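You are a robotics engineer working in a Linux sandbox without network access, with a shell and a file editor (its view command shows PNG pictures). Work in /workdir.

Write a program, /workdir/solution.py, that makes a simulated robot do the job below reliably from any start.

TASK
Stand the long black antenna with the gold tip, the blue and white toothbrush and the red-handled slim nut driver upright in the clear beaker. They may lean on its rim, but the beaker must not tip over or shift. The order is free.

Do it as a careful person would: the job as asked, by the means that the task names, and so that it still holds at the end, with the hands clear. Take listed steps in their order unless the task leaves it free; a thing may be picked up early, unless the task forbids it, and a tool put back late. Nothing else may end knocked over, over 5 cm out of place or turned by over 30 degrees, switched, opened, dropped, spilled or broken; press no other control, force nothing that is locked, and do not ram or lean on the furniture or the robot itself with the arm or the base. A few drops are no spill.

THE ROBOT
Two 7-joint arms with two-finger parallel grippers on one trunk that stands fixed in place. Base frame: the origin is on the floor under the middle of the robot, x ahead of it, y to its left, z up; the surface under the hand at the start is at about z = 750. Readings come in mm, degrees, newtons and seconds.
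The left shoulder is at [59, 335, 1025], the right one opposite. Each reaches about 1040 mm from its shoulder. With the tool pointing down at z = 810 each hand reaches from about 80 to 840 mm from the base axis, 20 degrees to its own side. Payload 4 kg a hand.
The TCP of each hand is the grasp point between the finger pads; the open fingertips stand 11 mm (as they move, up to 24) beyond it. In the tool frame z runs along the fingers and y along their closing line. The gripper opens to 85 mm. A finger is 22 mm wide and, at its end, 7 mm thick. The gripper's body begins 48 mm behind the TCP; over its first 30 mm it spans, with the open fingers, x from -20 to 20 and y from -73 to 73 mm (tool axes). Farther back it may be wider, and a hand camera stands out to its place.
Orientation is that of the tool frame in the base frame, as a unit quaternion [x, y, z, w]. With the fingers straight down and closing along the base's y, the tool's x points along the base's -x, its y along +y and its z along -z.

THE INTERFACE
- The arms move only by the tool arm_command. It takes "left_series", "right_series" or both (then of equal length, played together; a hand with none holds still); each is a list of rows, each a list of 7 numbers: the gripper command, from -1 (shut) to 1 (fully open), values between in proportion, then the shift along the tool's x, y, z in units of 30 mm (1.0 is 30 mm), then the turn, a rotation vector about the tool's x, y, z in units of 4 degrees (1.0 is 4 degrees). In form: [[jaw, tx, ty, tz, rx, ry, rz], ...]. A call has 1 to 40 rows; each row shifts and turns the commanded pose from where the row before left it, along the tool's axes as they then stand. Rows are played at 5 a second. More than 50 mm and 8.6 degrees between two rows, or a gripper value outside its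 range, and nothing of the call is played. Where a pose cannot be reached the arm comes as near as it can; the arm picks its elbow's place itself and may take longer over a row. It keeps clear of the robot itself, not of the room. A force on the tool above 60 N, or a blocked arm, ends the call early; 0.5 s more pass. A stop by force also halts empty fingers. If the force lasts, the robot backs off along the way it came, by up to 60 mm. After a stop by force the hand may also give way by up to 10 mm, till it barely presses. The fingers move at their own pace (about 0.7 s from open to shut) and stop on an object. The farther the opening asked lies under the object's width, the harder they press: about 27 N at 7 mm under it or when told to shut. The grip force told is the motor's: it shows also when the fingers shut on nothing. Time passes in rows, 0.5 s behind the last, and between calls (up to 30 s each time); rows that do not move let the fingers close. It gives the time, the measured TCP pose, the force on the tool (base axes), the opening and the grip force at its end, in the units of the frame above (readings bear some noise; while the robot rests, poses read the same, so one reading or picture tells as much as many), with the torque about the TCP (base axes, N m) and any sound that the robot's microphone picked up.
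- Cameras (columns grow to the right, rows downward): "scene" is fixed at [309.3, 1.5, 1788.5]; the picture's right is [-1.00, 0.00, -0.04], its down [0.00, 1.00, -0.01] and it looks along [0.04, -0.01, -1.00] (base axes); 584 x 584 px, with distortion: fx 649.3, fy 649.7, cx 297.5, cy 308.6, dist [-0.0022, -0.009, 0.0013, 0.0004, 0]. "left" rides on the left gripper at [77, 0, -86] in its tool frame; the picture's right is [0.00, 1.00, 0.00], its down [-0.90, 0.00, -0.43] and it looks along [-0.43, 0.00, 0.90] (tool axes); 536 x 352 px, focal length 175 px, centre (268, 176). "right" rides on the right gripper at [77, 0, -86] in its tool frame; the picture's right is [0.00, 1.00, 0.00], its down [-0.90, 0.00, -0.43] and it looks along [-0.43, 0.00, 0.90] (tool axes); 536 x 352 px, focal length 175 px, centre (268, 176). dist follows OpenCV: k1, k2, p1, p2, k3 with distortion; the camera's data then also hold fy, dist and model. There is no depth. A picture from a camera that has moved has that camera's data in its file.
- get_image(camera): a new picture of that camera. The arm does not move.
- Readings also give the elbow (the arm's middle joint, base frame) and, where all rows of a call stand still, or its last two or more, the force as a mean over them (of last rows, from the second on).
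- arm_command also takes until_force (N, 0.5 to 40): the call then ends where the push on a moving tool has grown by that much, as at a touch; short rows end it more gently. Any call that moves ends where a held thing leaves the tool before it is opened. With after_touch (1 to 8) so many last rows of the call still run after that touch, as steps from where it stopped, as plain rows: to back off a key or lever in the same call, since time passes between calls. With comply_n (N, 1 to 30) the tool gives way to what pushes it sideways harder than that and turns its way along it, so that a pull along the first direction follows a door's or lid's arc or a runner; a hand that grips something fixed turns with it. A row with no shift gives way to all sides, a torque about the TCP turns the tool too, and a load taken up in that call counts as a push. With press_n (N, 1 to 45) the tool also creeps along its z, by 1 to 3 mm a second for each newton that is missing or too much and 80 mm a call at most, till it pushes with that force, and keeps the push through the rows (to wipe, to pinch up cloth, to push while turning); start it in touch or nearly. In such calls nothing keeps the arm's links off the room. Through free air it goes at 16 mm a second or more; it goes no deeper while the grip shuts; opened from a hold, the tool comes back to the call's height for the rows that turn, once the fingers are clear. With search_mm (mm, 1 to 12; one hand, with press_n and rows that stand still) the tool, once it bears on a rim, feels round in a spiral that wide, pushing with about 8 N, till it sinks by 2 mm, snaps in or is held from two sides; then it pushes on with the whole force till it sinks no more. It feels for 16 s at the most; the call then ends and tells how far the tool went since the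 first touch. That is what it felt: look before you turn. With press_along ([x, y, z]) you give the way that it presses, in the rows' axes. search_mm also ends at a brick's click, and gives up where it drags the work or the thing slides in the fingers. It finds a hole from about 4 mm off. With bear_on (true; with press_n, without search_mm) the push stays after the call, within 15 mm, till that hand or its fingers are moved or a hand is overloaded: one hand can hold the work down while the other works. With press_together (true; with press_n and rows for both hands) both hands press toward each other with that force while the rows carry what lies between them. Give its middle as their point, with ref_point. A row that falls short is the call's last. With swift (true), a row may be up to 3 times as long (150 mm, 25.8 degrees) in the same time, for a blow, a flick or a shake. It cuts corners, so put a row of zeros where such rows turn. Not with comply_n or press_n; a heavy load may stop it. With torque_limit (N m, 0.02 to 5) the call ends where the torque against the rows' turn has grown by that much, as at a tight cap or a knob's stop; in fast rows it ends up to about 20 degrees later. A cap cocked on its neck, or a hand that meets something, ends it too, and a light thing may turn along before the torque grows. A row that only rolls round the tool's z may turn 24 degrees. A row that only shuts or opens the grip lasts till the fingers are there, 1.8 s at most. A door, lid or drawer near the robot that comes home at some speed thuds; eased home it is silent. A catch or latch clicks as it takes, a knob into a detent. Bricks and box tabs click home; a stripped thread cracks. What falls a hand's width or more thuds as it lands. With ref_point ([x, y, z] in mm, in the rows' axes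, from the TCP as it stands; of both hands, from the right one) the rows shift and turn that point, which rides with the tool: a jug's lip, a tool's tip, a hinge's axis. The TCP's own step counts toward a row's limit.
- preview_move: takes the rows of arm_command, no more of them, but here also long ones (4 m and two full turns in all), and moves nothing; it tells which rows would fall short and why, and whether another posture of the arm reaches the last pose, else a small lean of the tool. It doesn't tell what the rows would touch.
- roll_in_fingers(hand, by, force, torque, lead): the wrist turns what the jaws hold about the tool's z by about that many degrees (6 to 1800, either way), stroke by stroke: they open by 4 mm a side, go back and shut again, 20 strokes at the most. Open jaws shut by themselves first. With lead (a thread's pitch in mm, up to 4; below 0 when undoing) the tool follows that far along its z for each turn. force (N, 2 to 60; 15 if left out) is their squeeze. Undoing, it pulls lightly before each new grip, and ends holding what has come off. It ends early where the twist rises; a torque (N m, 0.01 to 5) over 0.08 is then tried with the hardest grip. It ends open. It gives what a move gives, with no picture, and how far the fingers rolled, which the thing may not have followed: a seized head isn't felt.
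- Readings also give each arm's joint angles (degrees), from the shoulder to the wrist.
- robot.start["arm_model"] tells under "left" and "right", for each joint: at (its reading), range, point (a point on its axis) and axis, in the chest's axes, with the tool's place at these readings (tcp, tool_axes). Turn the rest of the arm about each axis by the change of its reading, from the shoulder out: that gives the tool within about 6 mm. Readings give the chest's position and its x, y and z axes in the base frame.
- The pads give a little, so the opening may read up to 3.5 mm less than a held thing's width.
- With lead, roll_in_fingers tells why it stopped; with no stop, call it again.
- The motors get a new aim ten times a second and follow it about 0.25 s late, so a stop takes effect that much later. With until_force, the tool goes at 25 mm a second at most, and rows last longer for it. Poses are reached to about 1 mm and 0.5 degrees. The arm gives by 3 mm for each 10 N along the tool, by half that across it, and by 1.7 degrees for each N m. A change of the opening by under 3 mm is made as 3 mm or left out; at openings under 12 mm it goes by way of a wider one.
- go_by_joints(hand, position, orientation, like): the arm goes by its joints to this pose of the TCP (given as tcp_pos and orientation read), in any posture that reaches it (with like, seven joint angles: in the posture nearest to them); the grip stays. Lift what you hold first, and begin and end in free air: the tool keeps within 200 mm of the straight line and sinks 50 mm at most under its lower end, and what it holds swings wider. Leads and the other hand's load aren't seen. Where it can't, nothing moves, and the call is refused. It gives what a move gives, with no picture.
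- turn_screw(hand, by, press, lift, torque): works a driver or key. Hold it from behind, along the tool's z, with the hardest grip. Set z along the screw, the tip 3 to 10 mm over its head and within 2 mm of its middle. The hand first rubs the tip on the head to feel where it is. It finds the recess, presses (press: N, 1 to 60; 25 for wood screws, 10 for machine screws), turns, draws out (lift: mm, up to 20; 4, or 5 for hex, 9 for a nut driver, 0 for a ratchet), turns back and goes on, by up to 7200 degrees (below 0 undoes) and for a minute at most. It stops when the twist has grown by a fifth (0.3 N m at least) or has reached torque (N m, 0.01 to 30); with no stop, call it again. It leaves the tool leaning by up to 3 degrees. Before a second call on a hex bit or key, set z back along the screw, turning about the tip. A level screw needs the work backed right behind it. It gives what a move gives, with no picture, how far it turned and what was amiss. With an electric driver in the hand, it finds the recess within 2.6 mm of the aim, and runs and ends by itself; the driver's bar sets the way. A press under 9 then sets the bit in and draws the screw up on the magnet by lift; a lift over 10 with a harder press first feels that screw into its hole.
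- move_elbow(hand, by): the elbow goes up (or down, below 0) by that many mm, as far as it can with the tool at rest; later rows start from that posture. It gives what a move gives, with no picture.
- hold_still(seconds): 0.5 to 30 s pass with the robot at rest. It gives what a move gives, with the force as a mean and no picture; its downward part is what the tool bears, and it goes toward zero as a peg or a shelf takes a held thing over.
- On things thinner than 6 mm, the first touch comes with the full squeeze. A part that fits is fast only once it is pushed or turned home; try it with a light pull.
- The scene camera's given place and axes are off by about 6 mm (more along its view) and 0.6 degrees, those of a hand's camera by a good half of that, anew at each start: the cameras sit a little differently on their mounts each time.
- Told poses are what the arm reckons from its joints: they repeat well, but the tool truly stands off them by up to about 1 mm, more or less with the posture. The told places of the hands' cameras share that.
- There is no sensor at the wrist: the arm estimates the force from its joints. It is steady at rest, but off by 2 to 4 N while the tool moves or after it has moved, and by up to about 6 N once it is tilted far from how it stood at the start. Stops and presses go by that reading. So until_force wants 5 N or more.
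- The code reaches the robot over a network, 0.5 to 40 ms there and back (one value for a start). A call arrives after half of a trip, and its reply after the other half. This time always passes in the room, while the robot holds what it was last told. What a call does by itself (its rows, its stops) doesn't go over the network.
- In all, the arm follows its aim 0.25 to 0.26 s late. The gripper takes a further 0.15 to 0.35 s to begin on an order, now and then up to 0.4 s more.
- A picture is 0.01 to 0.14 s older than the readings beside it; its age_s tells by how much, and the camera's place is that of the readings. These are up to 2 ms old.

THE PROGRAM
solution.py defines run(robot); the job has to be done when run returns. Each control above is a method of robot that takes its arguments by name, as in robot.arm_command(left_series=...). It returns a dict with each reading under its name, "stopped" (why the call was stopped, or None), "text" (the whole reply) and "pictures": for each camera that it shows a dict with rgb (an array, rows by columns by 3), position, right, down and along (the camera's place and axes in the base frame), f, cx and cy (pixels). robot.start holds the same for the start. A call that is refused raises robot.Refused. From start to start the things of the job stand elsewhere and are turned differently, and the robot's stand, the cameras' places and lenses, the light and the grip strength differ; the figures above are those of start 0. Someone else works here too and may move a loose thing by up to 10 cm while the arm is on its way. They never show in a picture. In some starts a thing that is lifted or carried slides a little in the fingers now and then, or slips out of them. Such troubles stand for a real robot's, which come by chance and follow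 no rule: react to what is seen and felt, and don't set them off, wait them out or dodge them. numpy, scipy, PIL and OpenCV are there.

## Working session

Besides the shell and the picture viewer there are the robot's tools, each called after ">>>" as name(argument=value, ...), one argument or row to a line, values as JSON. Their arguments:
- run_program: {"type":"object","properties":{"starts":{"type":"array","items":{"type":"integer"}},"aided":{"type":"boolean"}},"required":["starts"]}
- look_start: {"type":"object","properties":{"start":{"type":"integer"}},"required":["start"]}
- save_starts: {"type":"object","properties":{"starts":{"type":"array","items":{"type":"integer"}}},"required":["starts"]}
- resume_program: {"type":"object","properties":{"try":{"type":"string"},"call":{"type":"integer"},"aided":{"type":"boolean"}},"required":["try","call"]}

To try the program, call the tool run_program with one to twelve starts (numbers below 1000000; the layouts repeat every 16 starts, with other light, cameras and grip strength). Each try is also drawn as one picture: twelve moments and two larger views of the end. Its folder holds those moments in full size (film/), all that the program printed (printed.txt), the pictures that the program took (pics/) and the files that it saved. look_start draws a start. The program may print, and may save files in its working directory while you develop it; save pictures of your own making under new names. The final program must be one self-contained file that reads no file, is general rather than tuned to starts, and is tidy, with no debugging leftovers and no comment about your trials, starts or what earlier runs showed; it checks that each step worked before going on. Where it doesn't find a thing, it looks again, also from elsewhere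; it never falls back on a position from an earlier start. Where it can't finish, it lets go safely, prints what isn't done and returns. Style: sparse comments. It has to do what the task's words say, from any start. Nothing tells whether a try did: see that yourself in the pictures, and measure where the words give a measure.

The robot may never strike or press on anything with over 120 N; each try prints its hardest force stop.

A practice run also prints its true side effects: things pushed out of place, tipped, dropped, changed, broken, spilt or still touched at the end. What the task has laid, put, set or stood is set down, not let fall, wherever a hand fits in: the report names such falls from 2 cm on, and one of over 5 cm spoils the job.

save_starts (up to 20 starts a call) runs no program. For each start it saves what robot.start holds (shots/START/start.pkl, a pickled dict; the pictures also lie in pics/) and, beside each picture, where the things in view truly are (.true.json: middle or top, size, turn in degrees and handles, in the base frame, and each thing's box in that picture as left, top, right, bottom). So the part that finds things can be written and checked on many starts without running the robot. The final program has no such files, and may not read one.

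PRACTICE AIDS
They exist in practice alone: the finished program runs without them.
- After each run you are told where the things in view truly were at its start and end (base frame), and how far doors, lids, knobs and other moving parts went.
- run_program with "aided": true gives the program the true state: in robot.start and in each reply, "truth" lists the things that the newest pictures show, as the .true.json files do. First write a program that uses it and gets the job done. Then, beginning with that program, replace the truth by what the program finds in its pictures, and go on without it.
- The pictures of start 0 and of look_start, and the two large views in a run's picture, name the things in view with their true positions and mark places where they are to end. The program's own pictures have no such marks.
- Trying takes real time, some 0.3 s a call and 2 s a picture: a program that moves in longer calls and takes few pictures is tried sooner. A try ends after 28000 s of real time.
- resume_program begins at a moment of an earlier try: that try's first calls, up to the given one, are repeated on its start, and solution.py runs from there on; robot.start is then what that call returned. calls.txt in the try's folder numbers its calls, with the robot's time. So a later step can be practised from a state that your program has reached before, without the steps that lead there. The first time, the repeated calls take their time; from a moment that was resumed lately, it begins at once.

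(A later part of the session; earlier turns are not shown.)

View /workdir/runs/035_start339/film.png

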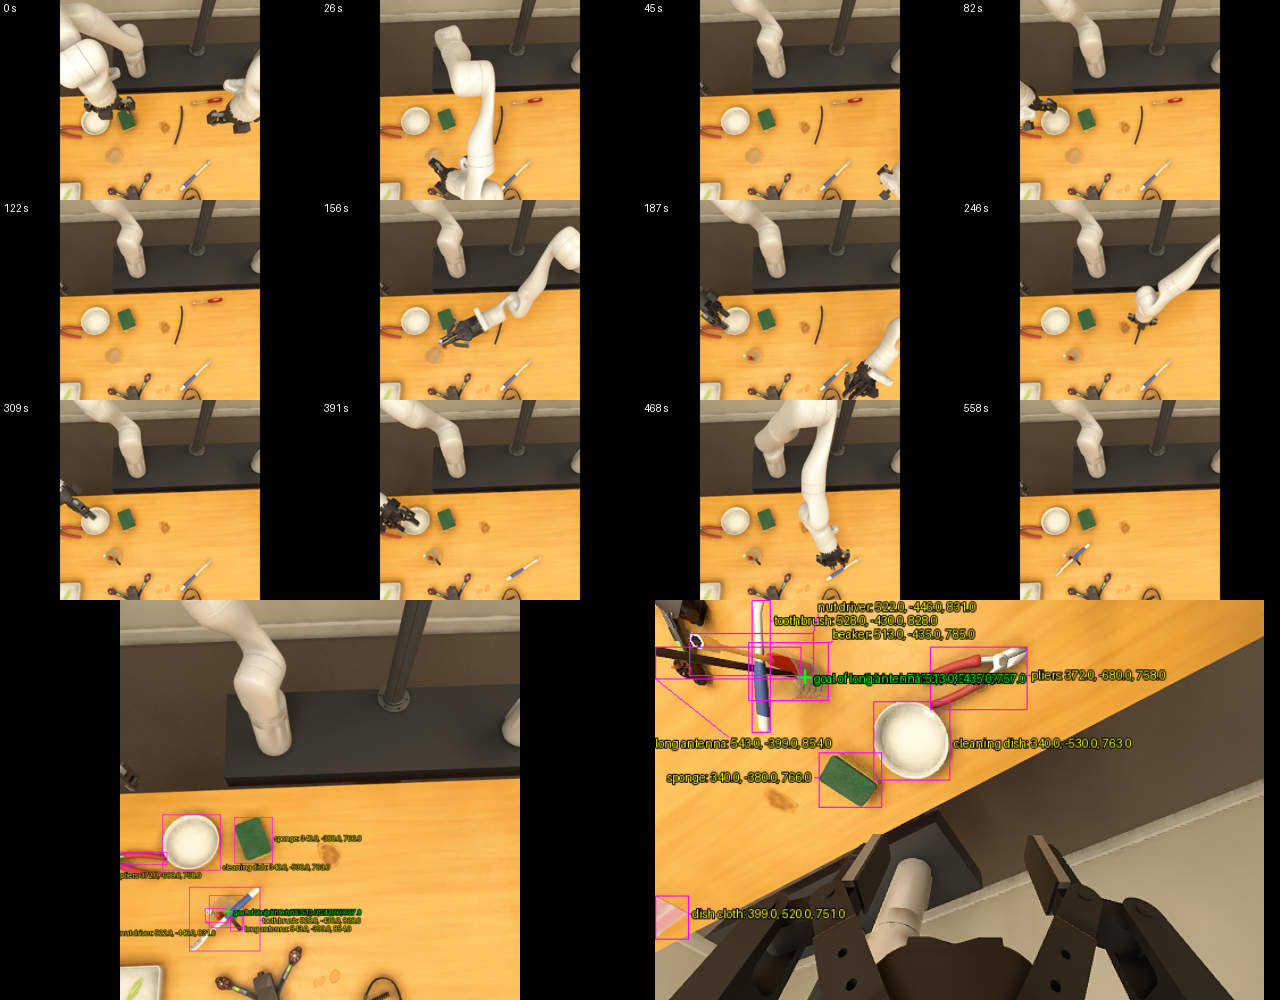

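```bash
cd /workdir && cat dev/p6_job.py
```

```text
# ---------------------------------------------------------------- the job

Held = namedtuple("Held", "item hand hold grasp")


class Job:
    SWEEP = [(400, -80), (400, 220), (400, -380), (650, 200), (650, -150), (450, 480), (620, -480)]

    def __init__(self, robot):
        self.robot, self.body = robot, Body(robot)
        self.world = World(self.body)
        self.mounts = {camera: np.eye(4) for camera in HANDS + ("scene",)}
        self.finger_views = {hand: [] for hand in HANDS}
        self.held, self.missed_from = None, []

    # Getting about

    def travel(self, hand, q):
        body, world = self.body, self.world
        solid, risk = grown(world.obstacles(), 12), world.drop_risk(body.load[hand])
        try:
            body.travel(hand, q, [solid, world.halo()], risk, self.check_grip)
        except Barred:
            body.travel(hand, q, [solid, grown(world.halo(), -30)], risk, self.check_grip)

    def park(self, hand):
        parked = self.world.parked
        if np.abs(self.body.joints(hand) - parked[hand]).max() < rad(5):
            return
        try:
            self.travel(hand, parked[hand])
        except Barred:
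            self.travel(OTHER[hand], parked[OTHER[hand]])
            self.travel(hand, parked[hand])

    def rise(self, hand):
        T = self.body.tool(hand)
        if T[2, 3] < TABLE + LIFT + 20 and T[2, 2] < -0.7:
            self.body.line(hand, shifted(T, (TABLE + LIFT + 25 - T[2, 3]) * UP))

    # Looking

    def look(self, camera, picture=None):
        body, hidden = self.body, []
        picture = picture or self.robot.get_image(camera=camera)["pictures"][camera]
        for hand in HANDS:
            links, gripper = body.arms[hand].spheres(body.joints(hand), gripper_spheres(min(body.width(hand), 85)))
            hidden += [gripper] if hand == camera else [links, gripper]
        view = View(picture, np.vstack(hidden), self.mounts[camera])
        if camera in HANDS and body.width(camera) > 84 and len(self.finger_views[camera]) < 8:
            self.finger_views[camera].append(view)
            mount, sharpness = fit_mount(self.finger_views[camera], body.tool(camera))
            if sharpness > 0.6:
                self.mounts[camera], view.pose = mount, view.told @ mount
        self.world.note_bare(view)
        return view

    def aim(self, hand, q):
        self.travel(hand, q)
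        if self.body.opening[hand] < 85:
            self.body.grip(hand, 85)

    def inspect(self, target, elevations=(90, 70, 55), distances=(215, 270, 340), first=None, cost=None):
        """A view of the target from a free hand, or None where neither gets there."""
        body, world = self.body, self.world
        hands = [hand for hand in HANDS if not self.held or self.held.hand != hand]
        for hand in sorted(hands, key=lambda hand: (hand != first, -body.arms[hand].side * target[1])):
            q = world.lookout(hand, target, elevations, distances, world.beside_parked(hand), cost)
            if q is not None:
                self.park(OTHER[hand])
                self.aim(hand, q)
                return self.look(hand)
        return None

    def overviews(self, views):
        if views:
            yield views
        for hand in HANDS:
            self.park(hand)
        yield [self.look(camera) for camera in self.mounts]
        for x, y in self.SWEEP:
            view = self.inspect(np.array([x, y, TABLE]), distances=(330, 280, 380))
            if view:
                yield [view]

    def recognise(self, view, thing, near=None):
        """The thing's pose if this close view shows it beyond doubt, or shows it well enough where it is expected."""
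        if near is not None:
            rating, T = rated([view], thing.edges, refit([view], thing, near, 4))
            return T if rating > 0.5 * thing.clear.rating else None
        rating, T = max(search(view, thing), key=lambda f: f[0])
        return T if rating > thing.clear.rating and evenness(view, thing, T) > thing.clear.evenness else None

    def size_up(self, item, view):
        """(rating, pose) of a dropped item, flat or propped, from this view and one more from aside."""
        rating, flat = max(search(view, item), key=lambda f: f[0])
        if rating < 0.5 * item.clear.rating:
            return 0, flat
        spot = item.middle(flat)

        def cost(tools):
            along = unit(place(tools, CAMERA[None])[:, 0] - spot) @ flat[:3, 0]
            points = place(flat, item.spheres[::3, :3])
            return 4 * along ** 2 + self.world.sight_cost(tools, points, self.world.obstacles())

        aside = self.inspect(spot, (50, 60), cost=cost)
        if not aside:
            return rating * (self.recognise(view, item) is not None), flat
        views = [view, aside]
        rating, T = fit_resting(views, item, flat)
        flat = fit_lying(views, item, flat)
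        if not item.propped(T) or agreement(views, item.edges, flat) > rating - 0.06:
            rating, T = max(rating, agreement(views, item.edges, flat)), flat
        self.world.dropped[item] = views
        return rating, T

    def locate(self, thing, views=()):
        """The thing's pose on the table and a close view of it, from wider and wider searches."""
        dismissed, dropped = [], self.world.dropped
        for group in self.overviews(views):
            for rating, T in leads(group, thing)[:3]:
                spot = thing.middle(T)
                if rating < 0.17 or sum(norm(spot - p) < 30 for p in dismissed) > 1:
                    continue
                for _ in range(3):
                    again = any(norm(spot - p) < 30 for p in dismissed)
                    view = self.inspect(spot, (60, 75, 90)) if again else self.inspect(spot)
                    T = view and self.recognise(view, thing)
                    if view and (thing in dropped or (dropped and again and thing is not BEAKER)):
                        rating, resting = self.size_up(thing, view)
                        if rating > (0.5 if T is not None else 0.8) * thing.clear.rating:
                            return resting, view
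                    if T is None:
                        break
                    if norm(thing.middle(T) - spot) < 30:
                        return T, view
                    spot = thing.middle(T)
                dismissed.append(spot)
        raise Missing(f"the {thing.name} was not found")

    def survey(self, first):
        """Two views of the beaker and what stands in it, across each other."""
        world, views = self.world, []
        target = world.beaker[:3, 3] + (85 if world.unsure or world.standing else 45) * UP

        def cost(tools):
            eyes = place(tools, CAMERA[None])[:, 0]
            way = unit((eyes - target) * (1, 1, 0))
            alike = sum(4 * (way @ unit((view.pose[:3, 3] - target) * (1, 1, 0))) ** 2 for view in views)
            in_vain = sum(2 * (norm(eyes - eye, axis=1) < 120) for eye in self.missed_from)
            end_on, sights = 0, []
            for item, T in world.standing.items():
                end_on = end_on + short_of(-np.abs(unit(eyes - target) @ T[:3, 0]), -0.78, 0.1)
                points = place(world.beaker @ T, item.spheres[8::2, :3])
                sights.append(world.sight_cost(tools, points, world.upright_things(item)))
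            return alike + in_vain + end_on + np.mean(sights or [world.sight_cost(tools, target[None], NOTHING)], 0)

        for hand in (first, OTHER[first]):
            view = self.inspect(target, (50, 62, 40, 32), (240, 290, 350), hand, cost)
            views += [view] if view else []
        if not views:
            raise Trouble("no hand can look at the beaker")
        return views

    def find_beaker(self, views=()):
        world = self.world
        world.beaker, top = self.locate(BEAKER, views)
        views = self.survey("right")
        world.beaker = fit_beaker([top] + views, world.beaker)
        self.check_contents(views)

    def check_beaker(self, first="right"):
        """Makes sure of where the beaker is and of what stands in it, looking twice if something is missing."""
        world = self.world
        for _ in range(2):
            expected, views = set(world.standing), self.survey(first)
            rating, T = rated(views, BEAKER.edges, fit_beaker(views, world.beaker))
            if rating < BEAKER_SEEN:
                world.unsure = True
                self.find_beaker(views)
            else:
                world.beaker = T if norm(T - world.beaker) > 3 else (T + world.beaker) / 2
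                self.check_contents(views)
            if expected.issubset(world.standing):
                break

    def check_contents(self, views):
        """Finds each item that was let go over the beaker in it, or notes it as lost."""
        world = self.world
        upright = [view.for_upright() for view in views]
        for item, T in world.standing.items():
            world.standing[item] = fit_standing(upright, item, world.beaker, T)[1]
        for item in (item for item in ITEMS if item in world.standing or item in world.lost):
            rest = [view.without(grown(world.upright_things(but=item), 1)) for view in upright]
            guesses = [world.standing.pop(item), None] if item in world.standing else [None]
            rating, T = max((fit_standing(rest, item, world.beaker, guess) for guess in guesses), key=lambda f: f[0])
            if presence(views, item, world.beaker @ T, rating) > item.clear.presence:
                world.standing[item] = T
                world.lost.discard(item)
            else:
                world.lost.add(item)
                world.dropped[item] = ()
        world.unsure = False
        self.missed_from = self.missed_from + [view.pose[:3, 3] for view in views] if world.lost else []

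    # Taking an item

    def holding(self):
        item, hand = self.held[:2]
        return 2 < self.body.width(hand) < 2 * item.profile[:, 3].max() + 3

    def check_grip(self):
        if self.held and not self.holding():
            raise Slip(f"the {self.held.item.name} is not in the fingers")

    def set_hold(self, hold):
        self.held = self.held._replace(hold=hold)
        self.body.load[self.held.hand] = grown(place_spheres(hold, self.held.item.spheres[::2]), 3)

    def let_go(self, *spreads):
        hand = self.held.hand
        self.body.grip(hand, *(self.body.width(hand) + np.array(spreads)))
        self.held, self.body.load[hand] = None, NOTHING

    def find_again(self, item, hand):
        self.rise(hand)
        self.world.lying[item] = self.locate(item, [self.look(hand)])[0]

    def pick(self, item, plan):
        """Closes the fingers on the lying item; False where it turns out to lie elsewhere."""
        body, world, hand = self.body, self.world, plan.hand
        self.park(OTHER[hand])
        body.grip(hand, item.width(plan.settings[0]) + SPREAD)
        self.travel(hand, plan.joints)
        for height, tolerance in ((35, 15), (10, 8), (0, 7)):
            view, expected = self.look(hand), world.lying.pop(item)
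            T = self.recognise(view, item, expected)
            if T is None or item.apart(T, expected) > tolerance:
                self.find_again(item, hand)
                return False
            world.lying[item] = T = T if height else expected
            G = grasp_pose(item, T, *plan.settings)
            above = shifted(G, height * UP)
            if height and (body.line(hand, above, 15) or body.miss(hand, above) > 4):
                raise Trouble(f"the {hand} hand did not get down to the {item.name}")
        if body.line(hand, shifted(G, -1.5 * UP), step=1.5, until_force=6):
            body.line(hand, shifted(body.tool(hand), 0.5 * UP))
        del world.lying[item]
        if body.tool(hand)[2, 3] > G[2, 3] + 4:
            raise Trouble(f"the fingers landed on something beside the {item.name}")
        body.grip(hand, 0)
        G = body.tool(hand)
        hold = inverse(G) @ T
        self.held = Held(item, hand, None, G)
        self.set_hold(shifted(hold, -EY * place(hold, item.centre([plan.settings[0]]))[0, 1]))
        self.check_grip()
        return True

    def lift(self):
        item, hand, hold, G = self.held
        aside = self.world.way_clear(item, G @ hold, G)
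        for by in ([2.5 * UP, aside + 2.5 * UP] if aside.any() else []) + [aside + 15 * UP]:
            self.body.line(hand, shifted(G, by), step=6)
            self.check_grip()
        self.rise(hand)
        self.check_grip()

    def lay_down(self):
        """Lays the held item on open table, to be taken afresh."""
        item, hand, hold, _ = self.held
        way = self.world.laying(item, hand, hold)
        if not way:
            raise Trouble(f"no place to lay the {item.name} down")
        self.park(OTHER[hand])
        self.travel(hand, way[1])
        if not self.body.line(hand, shifted(way[0], 10 * UP), step=5, until_force=10):
            self.body.line(hand, shifted(way[0], -4 * UP), step=1.5, until_force=6)
        self.let_go(6, SPREAD)
        self.find_again(item, hand)

    # Standing it in the beaker

    def watch(self, track, joints, eyes_tried):
        """Brings the free hand's camera to where it sees the held item and the beaker from the side."""
        item, hand, hold, _ = self.held
        body, world = self.body, self.world
        holder = np.vstack([body.other(OTHER[hand], q) for q in joints])
        stages = np.array([body.tool(hand) @ hold, track[0], track[2]])
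        points, holders = place(stages, item.spheres[::2, :3]), stages @ inverse(hold)
        hidden = [grown(np.vstack([place_spheres(T, gripper_spheres(8)), world.upright_things()]), 4) for T in holders]
        target = points.mean((0, 1)) - 45 * UP

        def cost(tools):
            eyes = place(tools, CAMERA[None])[:, 0]
            askew = 1 - np.abs(unit((eyes - target) * (1, 1, 0)) @ holders[1, :3, 1])
            sight = np.mean([world.sight_cost(tools, *stage) for stage in zip(points, hidden)], 0)
            return sight + 2 * askew + sum(norm(eyes - eye, axis=1) < 100 for eye in eyes_tried)

        q = world.lookout(OTHER[hand], target, (40, 28, 52), (280, 330, 390), holder, cost)
        if q is None:
            raise Trouble(f"the {OTHER[hand]} hand cannot look at the {item.name}")
        self.aim(OTHER[hand], q)
        eyes_tried.append(place(body.tool(OTHER[hand]), CAMERA[None])[0])

    def check_hold(self, outside):
        """Updates how the item sits in the fingers and where the beaker is; False where either is in doubt."""
        item, hand, hold, _ = self.held
        body, world = self.body, self.world
        self.check_grip()
        view, expected = self.look(OTHER[hand]), body.tool(hand) @ hold
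        rating, beaker = rated([view], BEAKER.edges, fit_beaker([view], world.beaker, 2))
        if rating < BEAKER_SEEN or norm(beaker - world.beaker) > 6:
            world.unsure = True
            return False
        view = view.trued(BEAKER.middle(beaker), BEAKER.middle(world.beaker))
        for other, T in world.standing.items():
            rest = np.vstack([world.upright_things(but=other), place_spheres(expected, item.spheres)])
            if has_moved(view.for_upright().without(grown(rest, 2)), other, world.beaker, T):
                world.unsure = True
                return False
        things = world.upright_things()
        in_front = (things[:, :2] - item.middle(expected)[:2]) @ unit(view.pose[:2, 3] - world.beaker[:2, 3]) > 0
        view = view.for_upright().without(things[in_front])
        rating, T = rated([view], item.edges, fit_held(view, item, body.tool(hand), hold))
        if outside:
            better, slid = rated([view], item.edges, fit_held(view, item, body.tool(hand), hold, wide=True))
            if better > rating + 0.08 and evidence(view, item.edges, slid) > 1.1 * evidence(view, item.edges, T):
                if better < item.clear.held:
                    return False
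                rating, T = better, slid
        if rating > max(rated([view], item.edges, expected)[0] + (0.03 if outside else 0.08), UPRIGHT_SEEN):
            self.set_hold(inverse(body.tool(hand)) @ T)
        return rating > UPRIGHT_SEEN or not outside

    def approach(self, eyes_tried):
        """Brings the held item beside the beaker and looks it over; its track into the beaker, or None."""
        item, hand, hold, _ = self.held
        body, world = self.body, self.world
        slots = world.slots(item)
        way = world.insertion(item, hand, hold, slots, body.joints(hand), world.beside_parked(hand))
        if not way:
            raise Trouble(f"no way into the beaker for the {item.name}")
        self.park(OTHER[hand])
        self.travel(hand, way[2][0])
        self.watch(*way[1:], eyes_tried)
        if not self.check_hold(outside=True) or item.apart(self.held.hold, hold) > 30:
            return None
        way = world.insertion(item, hand, self.held.hold, slots, body.joints(hand), body.other(hand), body.tool(hand))
        return way and inverse(world.beaker) @ way[1]

    def bring(self, T, step, **options):
        """Moves the held item's foot straight to a pose in the beaker's frame; True where it got there."""
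        _, hand, hold, _ = self.held
        goal = self.world.beaker @ T @ inverse(hold)
        stopped = self.body.line(hand, goal, step, step / 2 + 0.5, hold[:3, 3], **options)
        self.check_grip()
        return not stopped and self.body.miss(hand, goal) < 4

    def in_beaker_frame(self):
        return inverse(self.world.beaker) @ self.body.tool(self.held.hand) @ self.held.hold

    def lower(self, track):
        """Follows the track down to the beaker's floor; False where something is amiss on the way."""
        item = self.held.item
        for T, step, options in ((track[0], 20, {}), (track[2], 4, {"until_force": 8})):
            if not self.bring(T, step, **options) or not self.check_hold(outside=not options):
                return False
            error = item.apart(self.in_beaker_frame(), T)
            if error > 20 or (error > 2 and not self.bring(T, 4)):
                return False
        if not self.bring(track[4], 4, until_force=8) or not self.bring(track[5], 2):
            return False
        if not self.bring(shifted(track[5], -HOVER * UP - 1.5 * track[5, :3, 0]), 0.8, until_force=5):
            self.bring(shifted(self.in_beaker_frame(), 0.4 * UP), 1)
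        return True

    def back_out(self):
        T = self.in_beaker_frame()
        if norm(T[:2, 3]) < RIM_OUTER + 25 and T[2, 3] < RIM_Z + 30 and T[2, 0] > 0.7:
            self.bring(shifted(T, T[:3, 0] * (RIM_Z + 35 - T[2, 3]) / T[2, 0]), 8)

    def insert(self):
        item, hand = self.held[:2]
        body, world, eyes_tried = self.body, self.world, []
        for _ in range(5):
            track = self.approach(eyes_tried)
            if track is not None and self.lower(track):
                break
            self.back_out()
            if world.unsure or (track is not None and world.standing):
                self.check_beaker()
        else:
            raise Trouble(f"the {item.name} did not get into the beaker")
        world.standing[item], world.unsure = shifted(track[5], -HOVER * UP), True
        self.let_go(4, 9, RELEASE)
        body.line(hand, body.tool(hand) @ pose(np.eye(3), -RETREAT * UP), step=10)
        self.check_beaker(OTHER[hand])

    # The whole job

    def stand(self, item):
        world = self.world
        if item not in world.lying:
            # A lost item that is not found on the table is looked for in the beaker again.
            world.unsure = item in world.lost
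            world.lying[item] = self.locate(item)[0]
            world.lost.discard(item)
            world.unsure = False
        world.arrange()
        plan = not item.propped(world.lying[item]) and world.plan(item, world.slots(item), world.grasps(item))
        spare = (not plan or plan.crowding > CROWDED) and world.any_grasp(item)
        if plan and spare and spare.crowding < plan.crowding - CROWDED:
            plan = None
        grasp = plan or spare
        if not grasp:
            del world.lying[item]
            raise Trouble(f"no way to take the {item.name}")
        try:
            if self.pick(item, grasp):
                self.lift()
                self.insert() if plan else self.lay_down()
        except (Trouble, self.robot.Refused):
            world.tried.append((item, grasp.hand, grasp.settings))
            raise

    def free_hands(self):
        """Gets both hands empty and into free air."""
        if self.held and self.holding():
            self.back_out()
            self.rise(self.held.hand)
            self.lay_down()
        elif self.held:
            self.world.lost.add(self.held.item)
            self.world.dropped[self.held.item] = ()
            self.world.unsure = True
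            self.let_go(RELEASE)
        for hand in HANDS:
            self.rise(hand)

    def attempt(self, step, *arguments):
        """Runs a step and gives what set it back, if anything."""
        try:
            step(*arguments)
        except Exception as why:
            print(f"Setback: {why}")
            return why
        return None

    def take_stock(self, views):
        world = self.world
        if world.beaker is None:
            self.find_beaker(views)
        for item in ITEMS:
            if item not in world.lying and item not in world.standing:
                world.lying[item] = self.locate(item, views)[0]

    def advance(self, item):
        self.free_hands()
        if self.world.beaker is None:
            self.find_beaker()
        elif self.world.unsure:
            self.check_beaker()
        if item not in self.world.standing:
            self.stand(item)

    def work(self):
        world, tries = self.world, dict.fromkeys(ITEMS, 0.0)
        self.attempt(self.take_stock, [self.look(name, self.robot.start["pictures"][name]) for name in self.mounts])
        while todo := [item for item in ITEMS if (item not in world.standing or world.unsure) and tries[item] < 12]:
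            item = min(todo, key=lambda item: (item in world.standing, tries[item] // 4))
            tries[item] += {Slip: 0.4, Missing: 4}.get(type(self.attempt(self.advance, item)), 1)
        for _ in range(3):
            if not self.attempt(self.free_hands):
                break
        for hand in HANDS:
            self.attempt(self.park, hand)
        missing = [item.name for item in ITEMS if item not in world.standing]
        print("Not done, not seen standing in the beaker: " + ", ".join(missing) if missing else
              "All three stand in the beaker.")


def run(robot):
    Job(robot).work()
```

```bash
cd /workdir && cat dev/p3_vision.py dev/p2_models.py
```

```text
# ---------------------------------------------------------------- seeing

BEAKER_SEEN, UPRIGHT_SEEN = 0.2, 0.2


class View:
    """One picture as maps of how red, blue, dark, pale and glassy each pixel is, with the robot masked out."""

    def __init__(self, picture, hidden, mount=np.eye(4)):
        self.picture = picture
        self.told = pose(np.array([picture[k] for k in ("right", "down", "along")]).T, picture["position"])
        self.pose = self.told @ mount
        self.f = picture["f"]
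        v, u = np.mgrid[1:picture["rgb"].shape[0]:3, 1:picture["rgb"].shape[1]:3]
        self.rays = unit(np.stack([(u - picture["cx"]) / self.f, (v - picture["cy"]) / self.f, 1 + 0 * u], -1))
        rgb = self.balanced(cv2.GaussianBlur(picture["rgb"].astype(np.float32), (0, 0), 0.5))
        r, g, b = np.moveaxis(rgb, -1, 0)
        total, bright, tint = r + g + b + 30, rgb.max(-1), b / (r + 10)
        lit = np.clip((bright - 60) / 40, 0, 1)
        self.maps = np.clip(np.stack([np.minimum(r - 2 * g + b, 1.2 * (r - b)) / total / 0.45,
                                      ((b - r) / total + 0.12) / 0.3,
                                      (185 - bright) / 115,
                                      (tint - 0.35) / 0.45 * lit,
                                      (tint - 0.22) / 0.5 * lit]), 0, 1)
        self.wood = (np.abs(g / (r + 1) - 0.7) < 0.13) & (tint < 0.6) & (bright > 95)
        self.foreign = np.clip(np.maximum(205 - r, b - 85) / 90, 0, 1)
        self.visible = ~self.covered(hidden)

    def balanced(self, rgb):
        """The picture with clipped red restored, scaled so that the bare table has the same colour in every camera."""
        r, g, b = np.moveaxis(rgb, -1, 0)
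        r += np.clip((r - 240) / 10, 0, 1) * np.maximum(0, g + 0.75 * (g - b) - r)
        eye, rays = self.pose[:3, 3], self.rays @ self.pose[:3, :3].T
        ahead = eye[0] + rays[..., 0] * (TABLE - eye[2]) / np.minimum(rays[..., 2], -1e-3)
        yellowish = (r > 0.8 * g) & (r < 2.2 * g) & (np.minimum(r, g) > 1.25 * b) & (r > 80)
        wood = rgb[1::3, 1::3][yellowish[1::3, 1::3] & (ahead > 230) & (ahead < 900)]
        return rgb * ((215, 150, 65) / np.median(wood, 0)).astype(np.float32) if len(wood) > 50 else rgb

    def for_upright(self):
        """The view for the shaded faces of upright things: anything unlike the table counts too."""
        view = copy.copy(self)
        view.maps = self.maps.copy()
        view.maps[BLUE:GLASS] = 0.4 * self.maps[BLUE:GLASS] + 0.6 * self.foreign
        return view

    def without(self, spheres):
        view = copy.copy(self)
        view.visible = self.visible & ~self.covered(spheres)
        return view

    def trued(self, seen, true):
        """The view turned about its eye, so that what appeared at `seen` lies at `true`."""
        view, eye = copy.copy(self), self.pose[:3, 3]
        view.pose = pose(rot(np.cross(unit(seen - eye), unit(true - eye))) @ self.pose[:3, :3], eye)
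        return view

    def covered(self, spheres):
        centres = place(inverse(self.pose), spheres[:, :3])
        far = norm(centres, axis=1) > spheres[:, 3] + 20
        hit = in_line(self.rays, centres[far], spheres[far, 3])
        return cv2.resize(hit.astype(np.uint8), self.wood.shape[::-1], interpolation=cv2.INTER_NEAREST) > 0

    def pixels(self, local):
        depth = np.maximum(local[..., 2], 1.0)
        x, y = local[..., 0] / depth, local[..., 1] / depth
        if "dist" in self.picture:
            k1, k2, p1, p2, k3 = self.picture["dist"]
            r2 = np.minimum(x * x + y * y, 1.0)
            s = 1 + r2 * (k1 + r2 * (k2 + r2 * k3))
            x, y = x * s + 2 * p1 * x * y + p2 * (r2 + 2 * x * x), y * s + p1 * (r2 + 2 * y * y) + 2 * p2 * x * y
        return self.picture["cx"] - 0.5 + self.f * x, self.picture["cy"] - 0.5 + self.picture.get("fy", self.f) * y

    def sample(self, image, u, v):
        u, v = (np.clip(c, -9, 2000).astype(np.float32) for c in (u, v))
        shape = (-1, u.shape[-1])
        return cv2.remap(image, u.reshape(shape), v.reshape(shape), cv2.INTER_LINEAR).reshape(u.shape)

    def sees(self, u, v):
        return self.sample(self.visible.astype(np.float32), u, v) > 0.99

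    def on_plane(self, image, points):
        u, v = self.pixels(place(inverse(self.pose), points))
        return self.sample(image.astype(np.float32), u, v), self.sees(u, v)

    def contrast(self, edges, T, blur=1.0):
        """For poses T (n, 4, 4): each edge element's colour step from inside to outside, and whether it is in view."""
        T = inverse(self.pose) @ T
        centre, along = place(T, edges[:, :3]), edges[:, 3:6] @ tr(T[:, :3, :3])
        side, wide, tall, colour, _, depth = edges[:, 6:].T
        ray = unit(centre)
        across = unit(np.cross(along, ray))
        end = (side == 0)[:, None]
        normal = np.where(end, np.cross(ray, across), across * side[:, None])
        upness = np.minimum(dot(across, T[:, None, :3, 2]) ** 2, 1)
        radius = np.where(side == 0, wide, np.sqrt(wide ** 2 * (1 - upness) + tall ** 2 * upness))
        facing = -unit(ray - along * dot(ray, along)[..., None])
        edge = centre + normal * radius[..., None] + facing * (tall * (side == 0))[:, None]
        (u, v), (u1, v1) = self.pixels(edge), self.pixels(edge + normal)
        scale = np.maximum(np.hypot(u1 - u, v1 - v), 1e-3)
        steps = np.maximum(blur * np.array([-2.2, -0.8, 0.8, 2.2])[:, None, None], -depth * scale)
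        u, v = u + steps * (u1 - u) / scale, v + steps * (v1 - v) / scale
        seen = self.sees(u[1:3], v[1:3]).all(0) & (centre[..., 2] > 25)
        values = np.zeros(u.shape, np.float32)
        for c in np.unique(colour):
            values[..., colour == c] = self.sample(self.maps[int(c)], u[..., colour == c], v[..., colour == c])
        step = (values[0] + values[1] - values[2] - values[3]) / 2
        return np.where(colour == GLASS, np.clip(step * 4, -0.5, 1), step), seen


def quality(views, edges, T):
    """The mean colour step over the outline that is in view, and the largest share of it in one view."""
    total = weight = share = 0
    for view in views:
        step, seen = view.contrast(edges, T[None])
        w = seen[0] * edges[:, 10]
        total, weight, share = total + w @ step[0], weight + w.sum(), max(share, w.sum() / edges[:, 10].sum())
    return total / max(weight, 1e-6), share


def fit(views, edges, make, start, spread, pull=0.0, rounds=9, count=160, penalty=lambda T: 0):
    """Cross-entropy search for the parameters whose pose make(parameters) lays the outline on the pictures."""
    rng = np.random.default_rng(0)
    start, spread = np.array(start, float), np.array(spread, float)
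    shown = [view.contrast(edges, make(start[None]))[1] for view in views]
    best, cover = start, np.diag(spread ** 2)
    for k in range(rounds):
        tries = best + rng.standard_normal((count, len(start))) @ np.linalg.cholesky(cover).T
        tries[0] = best
        T = make(tries)
        score = -pull * (((tries - start) / spread) ** 2).sum(1) - penalty(T)
        for view, was_seen in zip(views, shown):
            if was_seen.any():
                step, seen = view.contrast(edges, T, 1 + max(0.0, 1 - 0.35 * k))
                score = score + np.where(seen, step, 0.25) @ (was_seen[0] * edges[:, 10]) / edges[:, 10].sum()
        elite = tries[np.argsort(-score)[:count // 10]]
        offsets = elite - best
        best = elite[:count // 20].mean(0)
        cover = 0.15 * cover + 0.45 * np.cov(elite.T) + 0.4 * offsets.T @ offsets / len(elite)
    return make(best[None])[0]


def nudged(T, pivot):
    """Parameters (shift, turn about the pivot), both in T's own axes, to poses."""
    def make(p):
        R = rot(p[:, 3:6])
        return T @ pose(R, pivot - R @ pivot + p[:, :3])
    return make


def fit_mount(views, tool):
    """How a hand's camera sits on its mount, from where the open fingertips appear in its pictures."""
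    nominal = inverse(views[-1].told) @ tool
    middle = place(nominal, np.zeros((1, 3)))[0]
    bare = View(views[0].picture, NOTHING)
    bare.pose, bare.maps = np.eye(4), np.min([v.maps for v in views], 0)
    seen = nominal
    for spread in ([3, 3, 3, 0.001, 0.001, 0.006], [1, 1, 1, 0.001, 0.001, 0.006]):
        shift = nudged(np.eye(4), middle)
        seen = fit([bare], FINGERTIP_EDGES, lambda p, T=seen: shift(p) @ T, np.zeros(6), spread, 0.002, 12, 400)
    return nominal @ inverse(seen), quality([bare], FINGERTIP_EDGES, seen)[0]


def fit_lying(views, item, T, spread=3.0):
    """The pose after a shift and a turn on the table."""
    middle = item.middle(T)

    def make(p):
        return pose(turn(UP, p[:, 2]), middle + p * (1, 1, 0)) @ shifted(T, -middle)

    return fit(views, item.edges, make, np.zeros(3), (spread, spread, spread / 70))


def beaker_pose(xy):
    xy = np.asarray(xy, float)[..., :2]
    return pose(np.eye(3), np.concatenate([xy, np.full(xy.shape[:-1] + (1,), TABLE)], -1))


def fit_beaker(views, T, spread=3.0):
    return fit(views, BEAKER.edges, beaker_pose, T[:2, 3], (spread, spread), rounds=8, count=100)


def table_grid(cell, z, bounds=(130, 900, -700, 600)):
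    x, y = np.meshgrid(np.arange(bounds[0], bounds[1], cell), np.arange(bounds[2], bounds[3], cell), indexing="ij")
    return np.stack([x, y, np.full(x.shape, TABLE + z)], -1)


def peaks(score, count, apart):
    score, found = score.copy(), []
    for _ in range(count):
        i, j = np.unravel_index(np.argmax(score), score.shape)
        found.append((i, j))
        score[max(0, i - apart):i + apart, max(0, j - apart):j + apart] = -np.inf
    return found


def search_lying(view, item, count=3):
    """Likely poses of a lying item in one picture as (rating, pose), from its outline swept over the table."""
    cell, half = 2.5, 46
    grid = table_grid(cell, item.rest)
    image, seen = view.on_plane(view.maps[item.colour], grid)
    narrow = cv2.morphologyEx(image, cv2.MORPH_TOPHAT, cv2.getStructuringElement(cv2.MORPH_ELLIPSE, (13, 13)))
    ridge = np.where(seen, narrow - cv2.blur(narrow, (11, 11)), 0).astype(np.float32)
    edges = item.edges[(item.edges[:, 9] == item.colour) & (item.edges[:, 6] == 1)]
    s = np.arange(edges[0, 0] - 4, edges[-1, 0] + 4, 1.0)
    yaws, flips = combos(rad(np.arange(0, 360, 5)), [0, 1] if item.curved else [0])
    best, which = np.full(image.shape, -1.0), np.zeros(image.shape, int)
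    for k, (yaw, flip) in enumerate(zip(yaws, flips)):
        cells = np.round(place(item.lying(0, 0, yaw, flip), item.centre(s))[:, :2] / cell).astype(int) + half
        kernel = np.zeros((2 * half + 1, 2 * half + 1), np.float32)
        np.add.at(kernel, tuple(cells.T), 1 / len(s))
        score = cv2.filter2D(ridge, -1, kernel, borderType=cv2.BORDER_CONSTANT)
        which[score > best] = k
        best = np.maximum(best, score)
    found = []
    for i, j in peaks(best, count, 30):
        T = item.lying(*grid[i, j, :2], yaws[which[i, j]], flips[which[i, j]])
        guesses = [T, reversed_guess(item, T)]
        guesses += [item.on_edge(guess, side) for guess in guesses for side in (1, -1) if item.flattened]
        fits = [rated([view], item.edges, fit_lying([view], item, guess, 4)) for guess in guesses]
        found.append(max(fits, key=lambda f: f[0] + 0.04 * abs(f[1][2, 2])))
    return found


def reversed_guess(item, T):
    """The pose with the item's coloured part in the same place, end for end."""
    s = item.edges[item.edges[:, 9] == item.colour, 0]
    a, b = item.centre([s.min(), s.max()])
    axis = np.cross(UP, unit(b - a)) if item.curved else UP
    return nudged(T, (a + b) / 2)(np.r_[0, 0, 0, axis * np.pi][None])[0]


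def rated(views, edges, T):
    step, share = quality(views, edges, T)
    return step * np.sqrt(share), T


def search_beaker(view, count=6):
    cell = 2.0
    score = 0
    for z, rings in ((FLOOR_Z, ((10, 0.3), (23.5, 0.7), (30.5, -1))), (RIM_Z, ((32.7, 1), (28, -0.5), (37, -0.5)))):
        grid = table_grid(cell, z)
        image, seen = view.on_plane(view.maps[GLASS], grid)
        radius = cell * np.hypot(*np.mgrid[-22:23, -22:23])
        kernel = sum(w * (k := np.exp(-(radius - r) ** 2 / 3)) / k.sum() for r, w in rings)
        score = score + cv2.filter2D(np.where(seen, np.minimum(image, 0.6), 0.2).astype(np.float32), -1, kernel)
    return [rated([view], BEAKER.edges, fit_beaker([view], beaker_pose(grid[cell_index])))
            for cell_index in peaks(score, count, 15)]


def search(view, thing):
    return search_beaker(view) if thing is BEAKER else search_lying(view, thing)


def refit(views, thing, T, spread=3.0):
    return fit_beaker(views, T, spread) if thing is BEAKER else fit_lying(views, thing, T, spread)


def leads(views, thing):
    """Where on the table the thing may be, best first, by how well all the views agree."""
    ranked = []
    for _, T in sorted((lead for view in views for lead in search(view, thing)), key=lambda lead: -lead[0]):
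        T = refit(views, thing, T, 5)
        if all(norm(thing.middle(T) - thing.middle(seen)) > 25 for _, seen in ranked):
            step, share = np.transpose([quality([v], thing.edges, refit([v], thing, T, 5)) for v in views])
            ranked.append((step @ share / (share.sum() + 0.4), T))
    return sorted(ranked, key=lambda lead: -lead[0])


def evenness(view, thing, T):
    """The colour step along the weakest part of the thing's main outline."""
    step, seen = view.contrast(thing.edges, T[None])
    main = seen[0] & (thing.edges[:, 10] >= 0.7)
    return np.quantile(step[0, main], 0.15) if main.sum() > 8 else 0.0


def presence(views, item, T, rating):
    """How sure it is that an item fitted behind the glass is there: by its outline, and its colour in the best view.

    Colour that is better explained by such an item lying on the table does not count."""
    for _, lead in leads(views, item):
        if agreement(views, item.edges, lead) > rating + 0.08:
            views = [view.without(grown(place_spheres(lead, item.spheres), 3)) for view in views]
            break
    band = place(T, item.edges[item.edges[:, 9] == item.colour, :3])
    band = band[band[:, 2] > min(TABLE + 40, band[:, 2].mean())]
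    return rating + max(np.quantile(np.prod(v.on_plane(v.maps[item.colour], band), 0), 0.6) for v in views) / 4


def scores(views, edges, T, blur):
    total = np.zeros(len(T))
    for view in views:
        for i in range(0, len(T), 1000):
            step, seen = view.contrast(edges, T[i:i + 1000], blur)
            total[i:i + 1000] += np.where(seen, step, 0.1) @ edges[:, 10]
    return total


def agreement(views, edges, T):
    """The colour step over the whole outline, mostly by the view that shows it worst; hidden parts count little."""
    steps = [scores([view], edges, T[None], 1.0)[0] / edges[:, 10].sum() for view in views]
    return (np.mean(steps) + min(steps)) / 2


def fit_resting(views, item, flat):
    """(rating, pose) of an item that may be propped up on something, from its flat fit in the first view."""
    ends = item.centre([0, item.length])
    chord = pose(frame(ends[1] - ends[0], UP), ends.mean(0))

    def make(p):
        a, b = p[:, :3], p[:, 3:6]
        return pose(frame(b - a, UP) @ turn(UP, p[:, 6]), (a + b) / 2) @ inverse(chord)

    def sunk(T):
        return short_of(lowest(place_spheres(T, item.spheres)), TABLE - 4, 12)

    found, asides, heights = [], np.arange(-15, 16, 5) if item.curved else (-4, 0, 4), np.arange(0, 57, 8)
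    for guess in (flat, reversed_guess(item, flat)):
        *offsets, roll = combos(asides, heights, asides, heights, rad(np.arange(0, 360, 45 if item.curved else 90)))
        tries = []
        for end, aside, height in zip(place(guess, ends), offsets[::2], offsets[1::2]):
            sight = views[0].pose[:3, 3] - end
            tries.append(end + aside[:, None] * guess[:3, 1] + height[:, None] * sight / sight[2])
        tries = np.column_stack(tries + [roll])
        order = np.argsort(sunk(make(tries)) * 40 - scores(views, item.edges, make(tries), 2.0))
        spread = [4] * 6 + [0.3 if item.curved else 0.1]
        found += [fit(views, item.edges, make, p, spread, 0.001, 14, 300, sunk) for p in tries[order[:12:4]]]
    return max(((agreement(views, item.edges, T), T) for T in found), key=lambda f: f[0])


def evidence(view, edges, T):
    """The colour step summed along the outline, by the length that each part of it has in the picture."""
    step, seen = view.contrast(edges, T[None])
    rays = place(T, edges[:, :3]) - view.pose[:3, 3]
    lengths = norm(np.cross(rays, edges[:, 3:6] @ T[:3, :3].T), axis=1) / dot(rays, rays)
    return (seen[0] * (step[0] - 0.1)) @ (lengths * edges[:, 10])


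def fit_held(view, item, tool, hold, wide=False):
    """The pose of an item between the pads: it may have slid, turned about their closing line or rolled."""
    def make(p):
        s, x, depth, pitch, roll = p.T
        pads = pose(turn(EY, pitch) @ turn(EX, roll), np.column_stack([x, 0 * x, depth]))
        return tool @ pads @ inverse(item.section(s))

    places = np.arange(4, item.length, 1.0)
    gripped = places[np.argmin(norm(place(hold, item.centre(places)), axis=1))]
    P = hold @ item.section(gripped)
    pitch, roll = np.arctan2(-P[2, 0], P[0, 0]), np.arctan2(-P[1, 2], P[1, 1])
    starts = [(gripped, P[0, 3], P[2, 3], pitch, roll)]
    if wide:
        tries = np.column_stack(combos(places[places > min(gripped, item.best_hold) - 45][::6], [0],
                                       np.arange(-46, 21, 6), pitch + rad(np.arange(-92, 93, 4)),
                                       roll + rad(np.arange(0, 360, 45 if item.curved else 360))))
        best = np.argsort(-scores([view], item.edges[::2], make(tries), 2.0))[:600]
        starts += sorted(tries[best], key=lambda p: -evidence(view, item.edges, make(p[None])[0]))[:24:4]
    spread = (3, 0.5, 2, 0.04, 0.2 if item.curved else 0.01)
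    found = [fit([view], item.edges, make, p, spread, 0.003, 12, 240) for p in starts]
    return max(found, key=lambda T: evidence(view, item.edges, T))


def fit_standing(views, item, beaker, guess=None):
    """(rating, pose in the beaker) of an item that stands in it, near a guess or anywhere."""
    def make(p):
        return beaker @ standing_pose(item, p[:, :2], np.hypot(p[:, 2], p[:, 3]), np.arctan2(p[:, 3], p[:, 2]), p[:, 4])

    def through_wall(T):
        return short_of(wall_gap(item, inverse(beaker) @ T), -3, 12)

    if guess is None:
        x, y, way = combos(*[np.arange(-21, 22, 7.0)] * 2, rad(np.arange(0, 360, 6)))
        inside = np.hypot(x, y) < FLOOR_RADIUS - 3
        foot, way = np.column_stack([x, y])[inside], way[inside]
        lean = lean_to_rim(item, foot, way, 0 * way, 0)
        rolls = rad(np.arange(0, 360, 45)) if item.curved else [-np.pi / 2]
        tries = [np.column_stack([foot, heading(way)[:, :2] * (share * lean)[:, None], 0 * way + roll])
                 for roll in rolls for share in ([1] if item.curved else [1, 0.6, 0.1])]
        order = np.argsort(-np.concatenate([scores(views, item.edges, make(p), 2.0) for p in tries]))
        starts = np.vstack(tries)[order[:24:4]]
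    else:
        axis = guess[:3, 0]
        lean, way = np.arccos(axis[2]), np.arctan2(axis[1], axis[0])
        foot = place(guess, item.spheres[:1, :3])[0, :2]
        side = standing_pose(item, foot, lean, way, 0.0)[:3, :3].T @ guess[:3, 1]
        starts = [np.r_[foot, heading(way)[:2] * lean, np.arctan2(side[2], side[1])]]
    spread = (3, 3, 0.04, 0.04, 0.3 if item.curved else 0.1)
    found = [fit(views, item.edges, make, p, spread, 0.001, 12, 240, through_wall) for p in starts]
    rating, T = max(((agreement(views, item.edges, T) - through_wall(T), T) for T in found), key=lambda f: f[0])
    return rating, inverse(beaker) @ T


def has_moved(view, item, beaker, T):
    """Whether one view clearly shows a standing item elsewhere than at T."""
    rating, seen = max((fit_standing([view], item, beaker, guess) for guess in (T, None)), key=lambda f: f[0])
    old, new = (place(beaker @ P, item.spheres[:, :3]) - view.pose[:3, 3] for P in (T, seen))
    aside = norm(np.cross(unit(old), new), axis=1).max()
    return aside > 16 and rating > agreement([view], item.edges, beaker @ T) + 0.25


# ---------------------------------------------------------------- the things' shapes

RED, BLUE, DARK, PALE, GLASS = range(5)
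RIM_Z, FLOOR_Z = 70.0, 3.0
RIM_INNER, RIM_OUTER, FLOOR_RADIUS = 31.3, 34.0, 27.0
Marks = namedtuple("Marks", "rating evenness presence held")


def outline(colour, centres, tangents, radii, sides, weight=1.0, depth=None):
    """Edge elements: centre, tangent, side (0 at an end), two radii, colour, weight, depth of the colour."""
    centres = np.atleast_2d(centres)
    n = len(centres)
    radii = np.broadcast_to(radii, (n, 2))
    depth = radii.min(1) if depth is None else np.full(n, depth)
    return np.vstack([np.column_stack([centres, np.broadcast_to(unit(tangents), (n, 3)), np.full(n, side), radii,
                                       np.full(n, colour), np.full(n, weight), depth]) for side in sides])


class Item:
    """A long thing. Its frame starts at the end that goes down; x runs along it, z is up while it lies."""

    def __init__(self, name, colour, rest, profile, bands, holds, tilts, clear, lean,
                 flattened=False, curved=False, flat_foot=False):
        self.name, self.colour, self.rest = name, colour, rest
        self.flattened, self.curved, self.flat_foot = flattened, curved, flat_foot
        self.holds, self.best_hold, self.tilts, self.clear = holds, holds[0], tilts, clear
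        self.lean, self.profile = rad(lean), np.array(profile, float)
        self.length = self.profile[-1, 0]
        parts = []
        for band_colour, a, b, weight, ends in bands:
            s = np.linspace(a + 4, b - 4, max(2, int((b - a) / 7)))
            parts.append(outline(band_colour, self.centre(s), self.tangent(s), self.radii(s), (1, -1), weight))
            for s, way, kind in ((a, -1, ends[0]), (b, 1, ends[1])):
                r = self.radii(s - way * 5).min() if kind == "o" else 0.0
                if kind != "-":
                    parts.append(outline(band_colour, self.centre(s - way * r), way * self.tangent(s),
                                         (r, self.radii(s).min() - r if kind == "|" else 0), (0,), 2.5 * weight, 9))
        self.edges = np.vstack(parts)
        first = self.radii(5).min()
        s = np.linspace(0.8 * first, self.length - 4, int(self.length / 6))
        self.spheres = np.column_stack([self.centre(s), self.radii(s).max(-1)])

    def centre(self, s):
        s = np.asarray(s, float)
        return np.stack([s] + [np.interp(s, self.profile[:, 0], self.profile[:, k]) for k in (1, 2)], -1)

    def tangent(self, s):
        s = np.clip(s, 10, self.length - 10)
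        return unit((self.centre(s + 10) - self.centre(s - 10)) * (1, 1, 0))

    def section(self, s):
        return pose(frame(UP, self.tangent(s)), self.centre(s))

    def radii(self, s):
        return np.stack([np.interp(s, self.profile[:, 0], self.profile[:, k]) for k in (3, 4)], -1)

    def width(self, s):
        return 2 * self.radii(s)[0]

    def lying(self, x, y, yaw, flipped=0):
        R = turn(UP, yaw) @ turn(EX, np.pi * flipped)
        return pose(R, np.stack(np.broadcast_arrays(x, y, TABLE + self.rest), -1) - R[..., 0] * self.length / 2)

    def on_edge(self, T, side):
        return shifted(T @ pose(turn(EX, side * np.pi / 2), 0 * UP), (self.profile[:, 3].max() - self.rest) * UP)

    def middle(self, T):
        return place(T, self.centre([self.length / 2]))[..., 0, :]

    def propped(self, T):
        return place(T, self.spheres[:, :3])[:, 2].max() > TABLE + self.rest + 9

    def apart(self, A, B):
        return norm(place(A, self.spheres[:, :3]) - place(B, self.spheres[:, :3]), axis=1).max()


# Profiles: place along the thing, offsets of its middle, half width, half height.
# Bands: colour, from, to, weight, and whether each end is round, a flat border or not drawn.
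DRIVER = Item("nut driver", RED, 8.7,
              [(0, 0, 0, 7.5, 7), (4, 0, 0, 9.5, 9), (64, 0, 0, 9.5, 9), (75, 0, 0, 5.5, 5.5), (76, 0, 0, 3, 3),
               (135, 0, 0, 3, 3), (139, 0, 0, 5.7, 5.7), (156, 0, 0, 5.7, 5.7)],
              [(RED, 0, 75, 1, "o|"), (PALE, 76, 135, 0.4, "--"), (PALE, 137, 156, 0.4, "-o")],
              holds=(118, 104), tilts=(0, 12, 24), clear=Marks(0.45, 0.2, 0.26, 0.3), lean=2, flat_foot=True)
ANTENNA = Item("antenna", DARK, 4.5,
               [(s, y, 0, 4.5, 4.5) for s, y in ((0, 0), (44, -0.4), (77, -0.2), (110, 2.2), (132, 5.1), (154, 9.2),
                                                 (176, 15.8), (191, 22), (206, 30.5))],
               [(DARK, 12, 206, 1, "|o")],
               holds=(115, 103), tilts=(0,), clear=Marks(0.5, 0.3, 0.42, 0.45), lean=9, curved=True)
BRUSH = Item("toothbrush", BLUE, 4.5,
             [(0, 0, 0, 5, 3.5), (8, 0, 0, 6.5, 4.3), (40, 0, 0, 7.4, 4.5), (75, 0, 0, 7, 4.3), (95, 0, 0, 5.3, 3.6),
              (125, 0, 0, 4, 3), (152, 0, 0, 3.6, 2.6), (160, 0, 0, 5, 2.6), (163, 0, 5, 6, 7), (190, 0, 5, 5.5, 7)],
             [(PALE, 0, 23, 0.5, "o-"), (BLUE, 23, 95, 1, "||"), (PALE, 95, 158, 0.5, "--"),
              (PALE, 163, 190, 0.3, "-o")],
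             holds=(125, 108), tilts=(0,), clear=Marks(0.36, 0.12, 0.22, 0.26), lean=17, flattened=True)
ITEMS = (DRIVER, ANTENNA, BRUSH)


class Beaker:
    name, clear = "beaker", Marks(0.35, 0.03, None, None)

    def __init__(self):
        ring, floor = heading(rad(np.arange(0, 360, 7.5))), heading(rad(np.arange(0, 360, 12)))
        self.edges = np.vstack([
            outline(GLASS, ring * 32.7 + UP * (RIM_Z - 0.7), np.cross(UP, ring), 1.3, (1, -1), 0.7),
            outline(GLASS, floor * FLOOR_RADIUS + UP * FLOOR_Z, np.cross(floor, UP), 0.0, (1,), 1, 20)])

    def middle(self, T):
        return T[..., :3, 3] + 45 * UP


def fingertip_edges():
    corners = np.array([(8.2, 51, 6), (8.2, 51, 9.8), (8.2, 43, 9.8), (-11, 43, 9.8), (-11, 43, -22)])
    parts = []
    for side in (1, -1):
        line = corners * (1, side, 1)
        for a, b, n in zip(line, line[1:], (2, 4, 7, 8)):
            parts.append(outline(DARK, np.linspace(a, b, n + 2)[1:-1], b - a, 0.0, (-side,), 1, 5))
    return np.vstack(parts)


BEAKER, FINGERTIP_EDGES = Beaker(), fingertip_edges()
```

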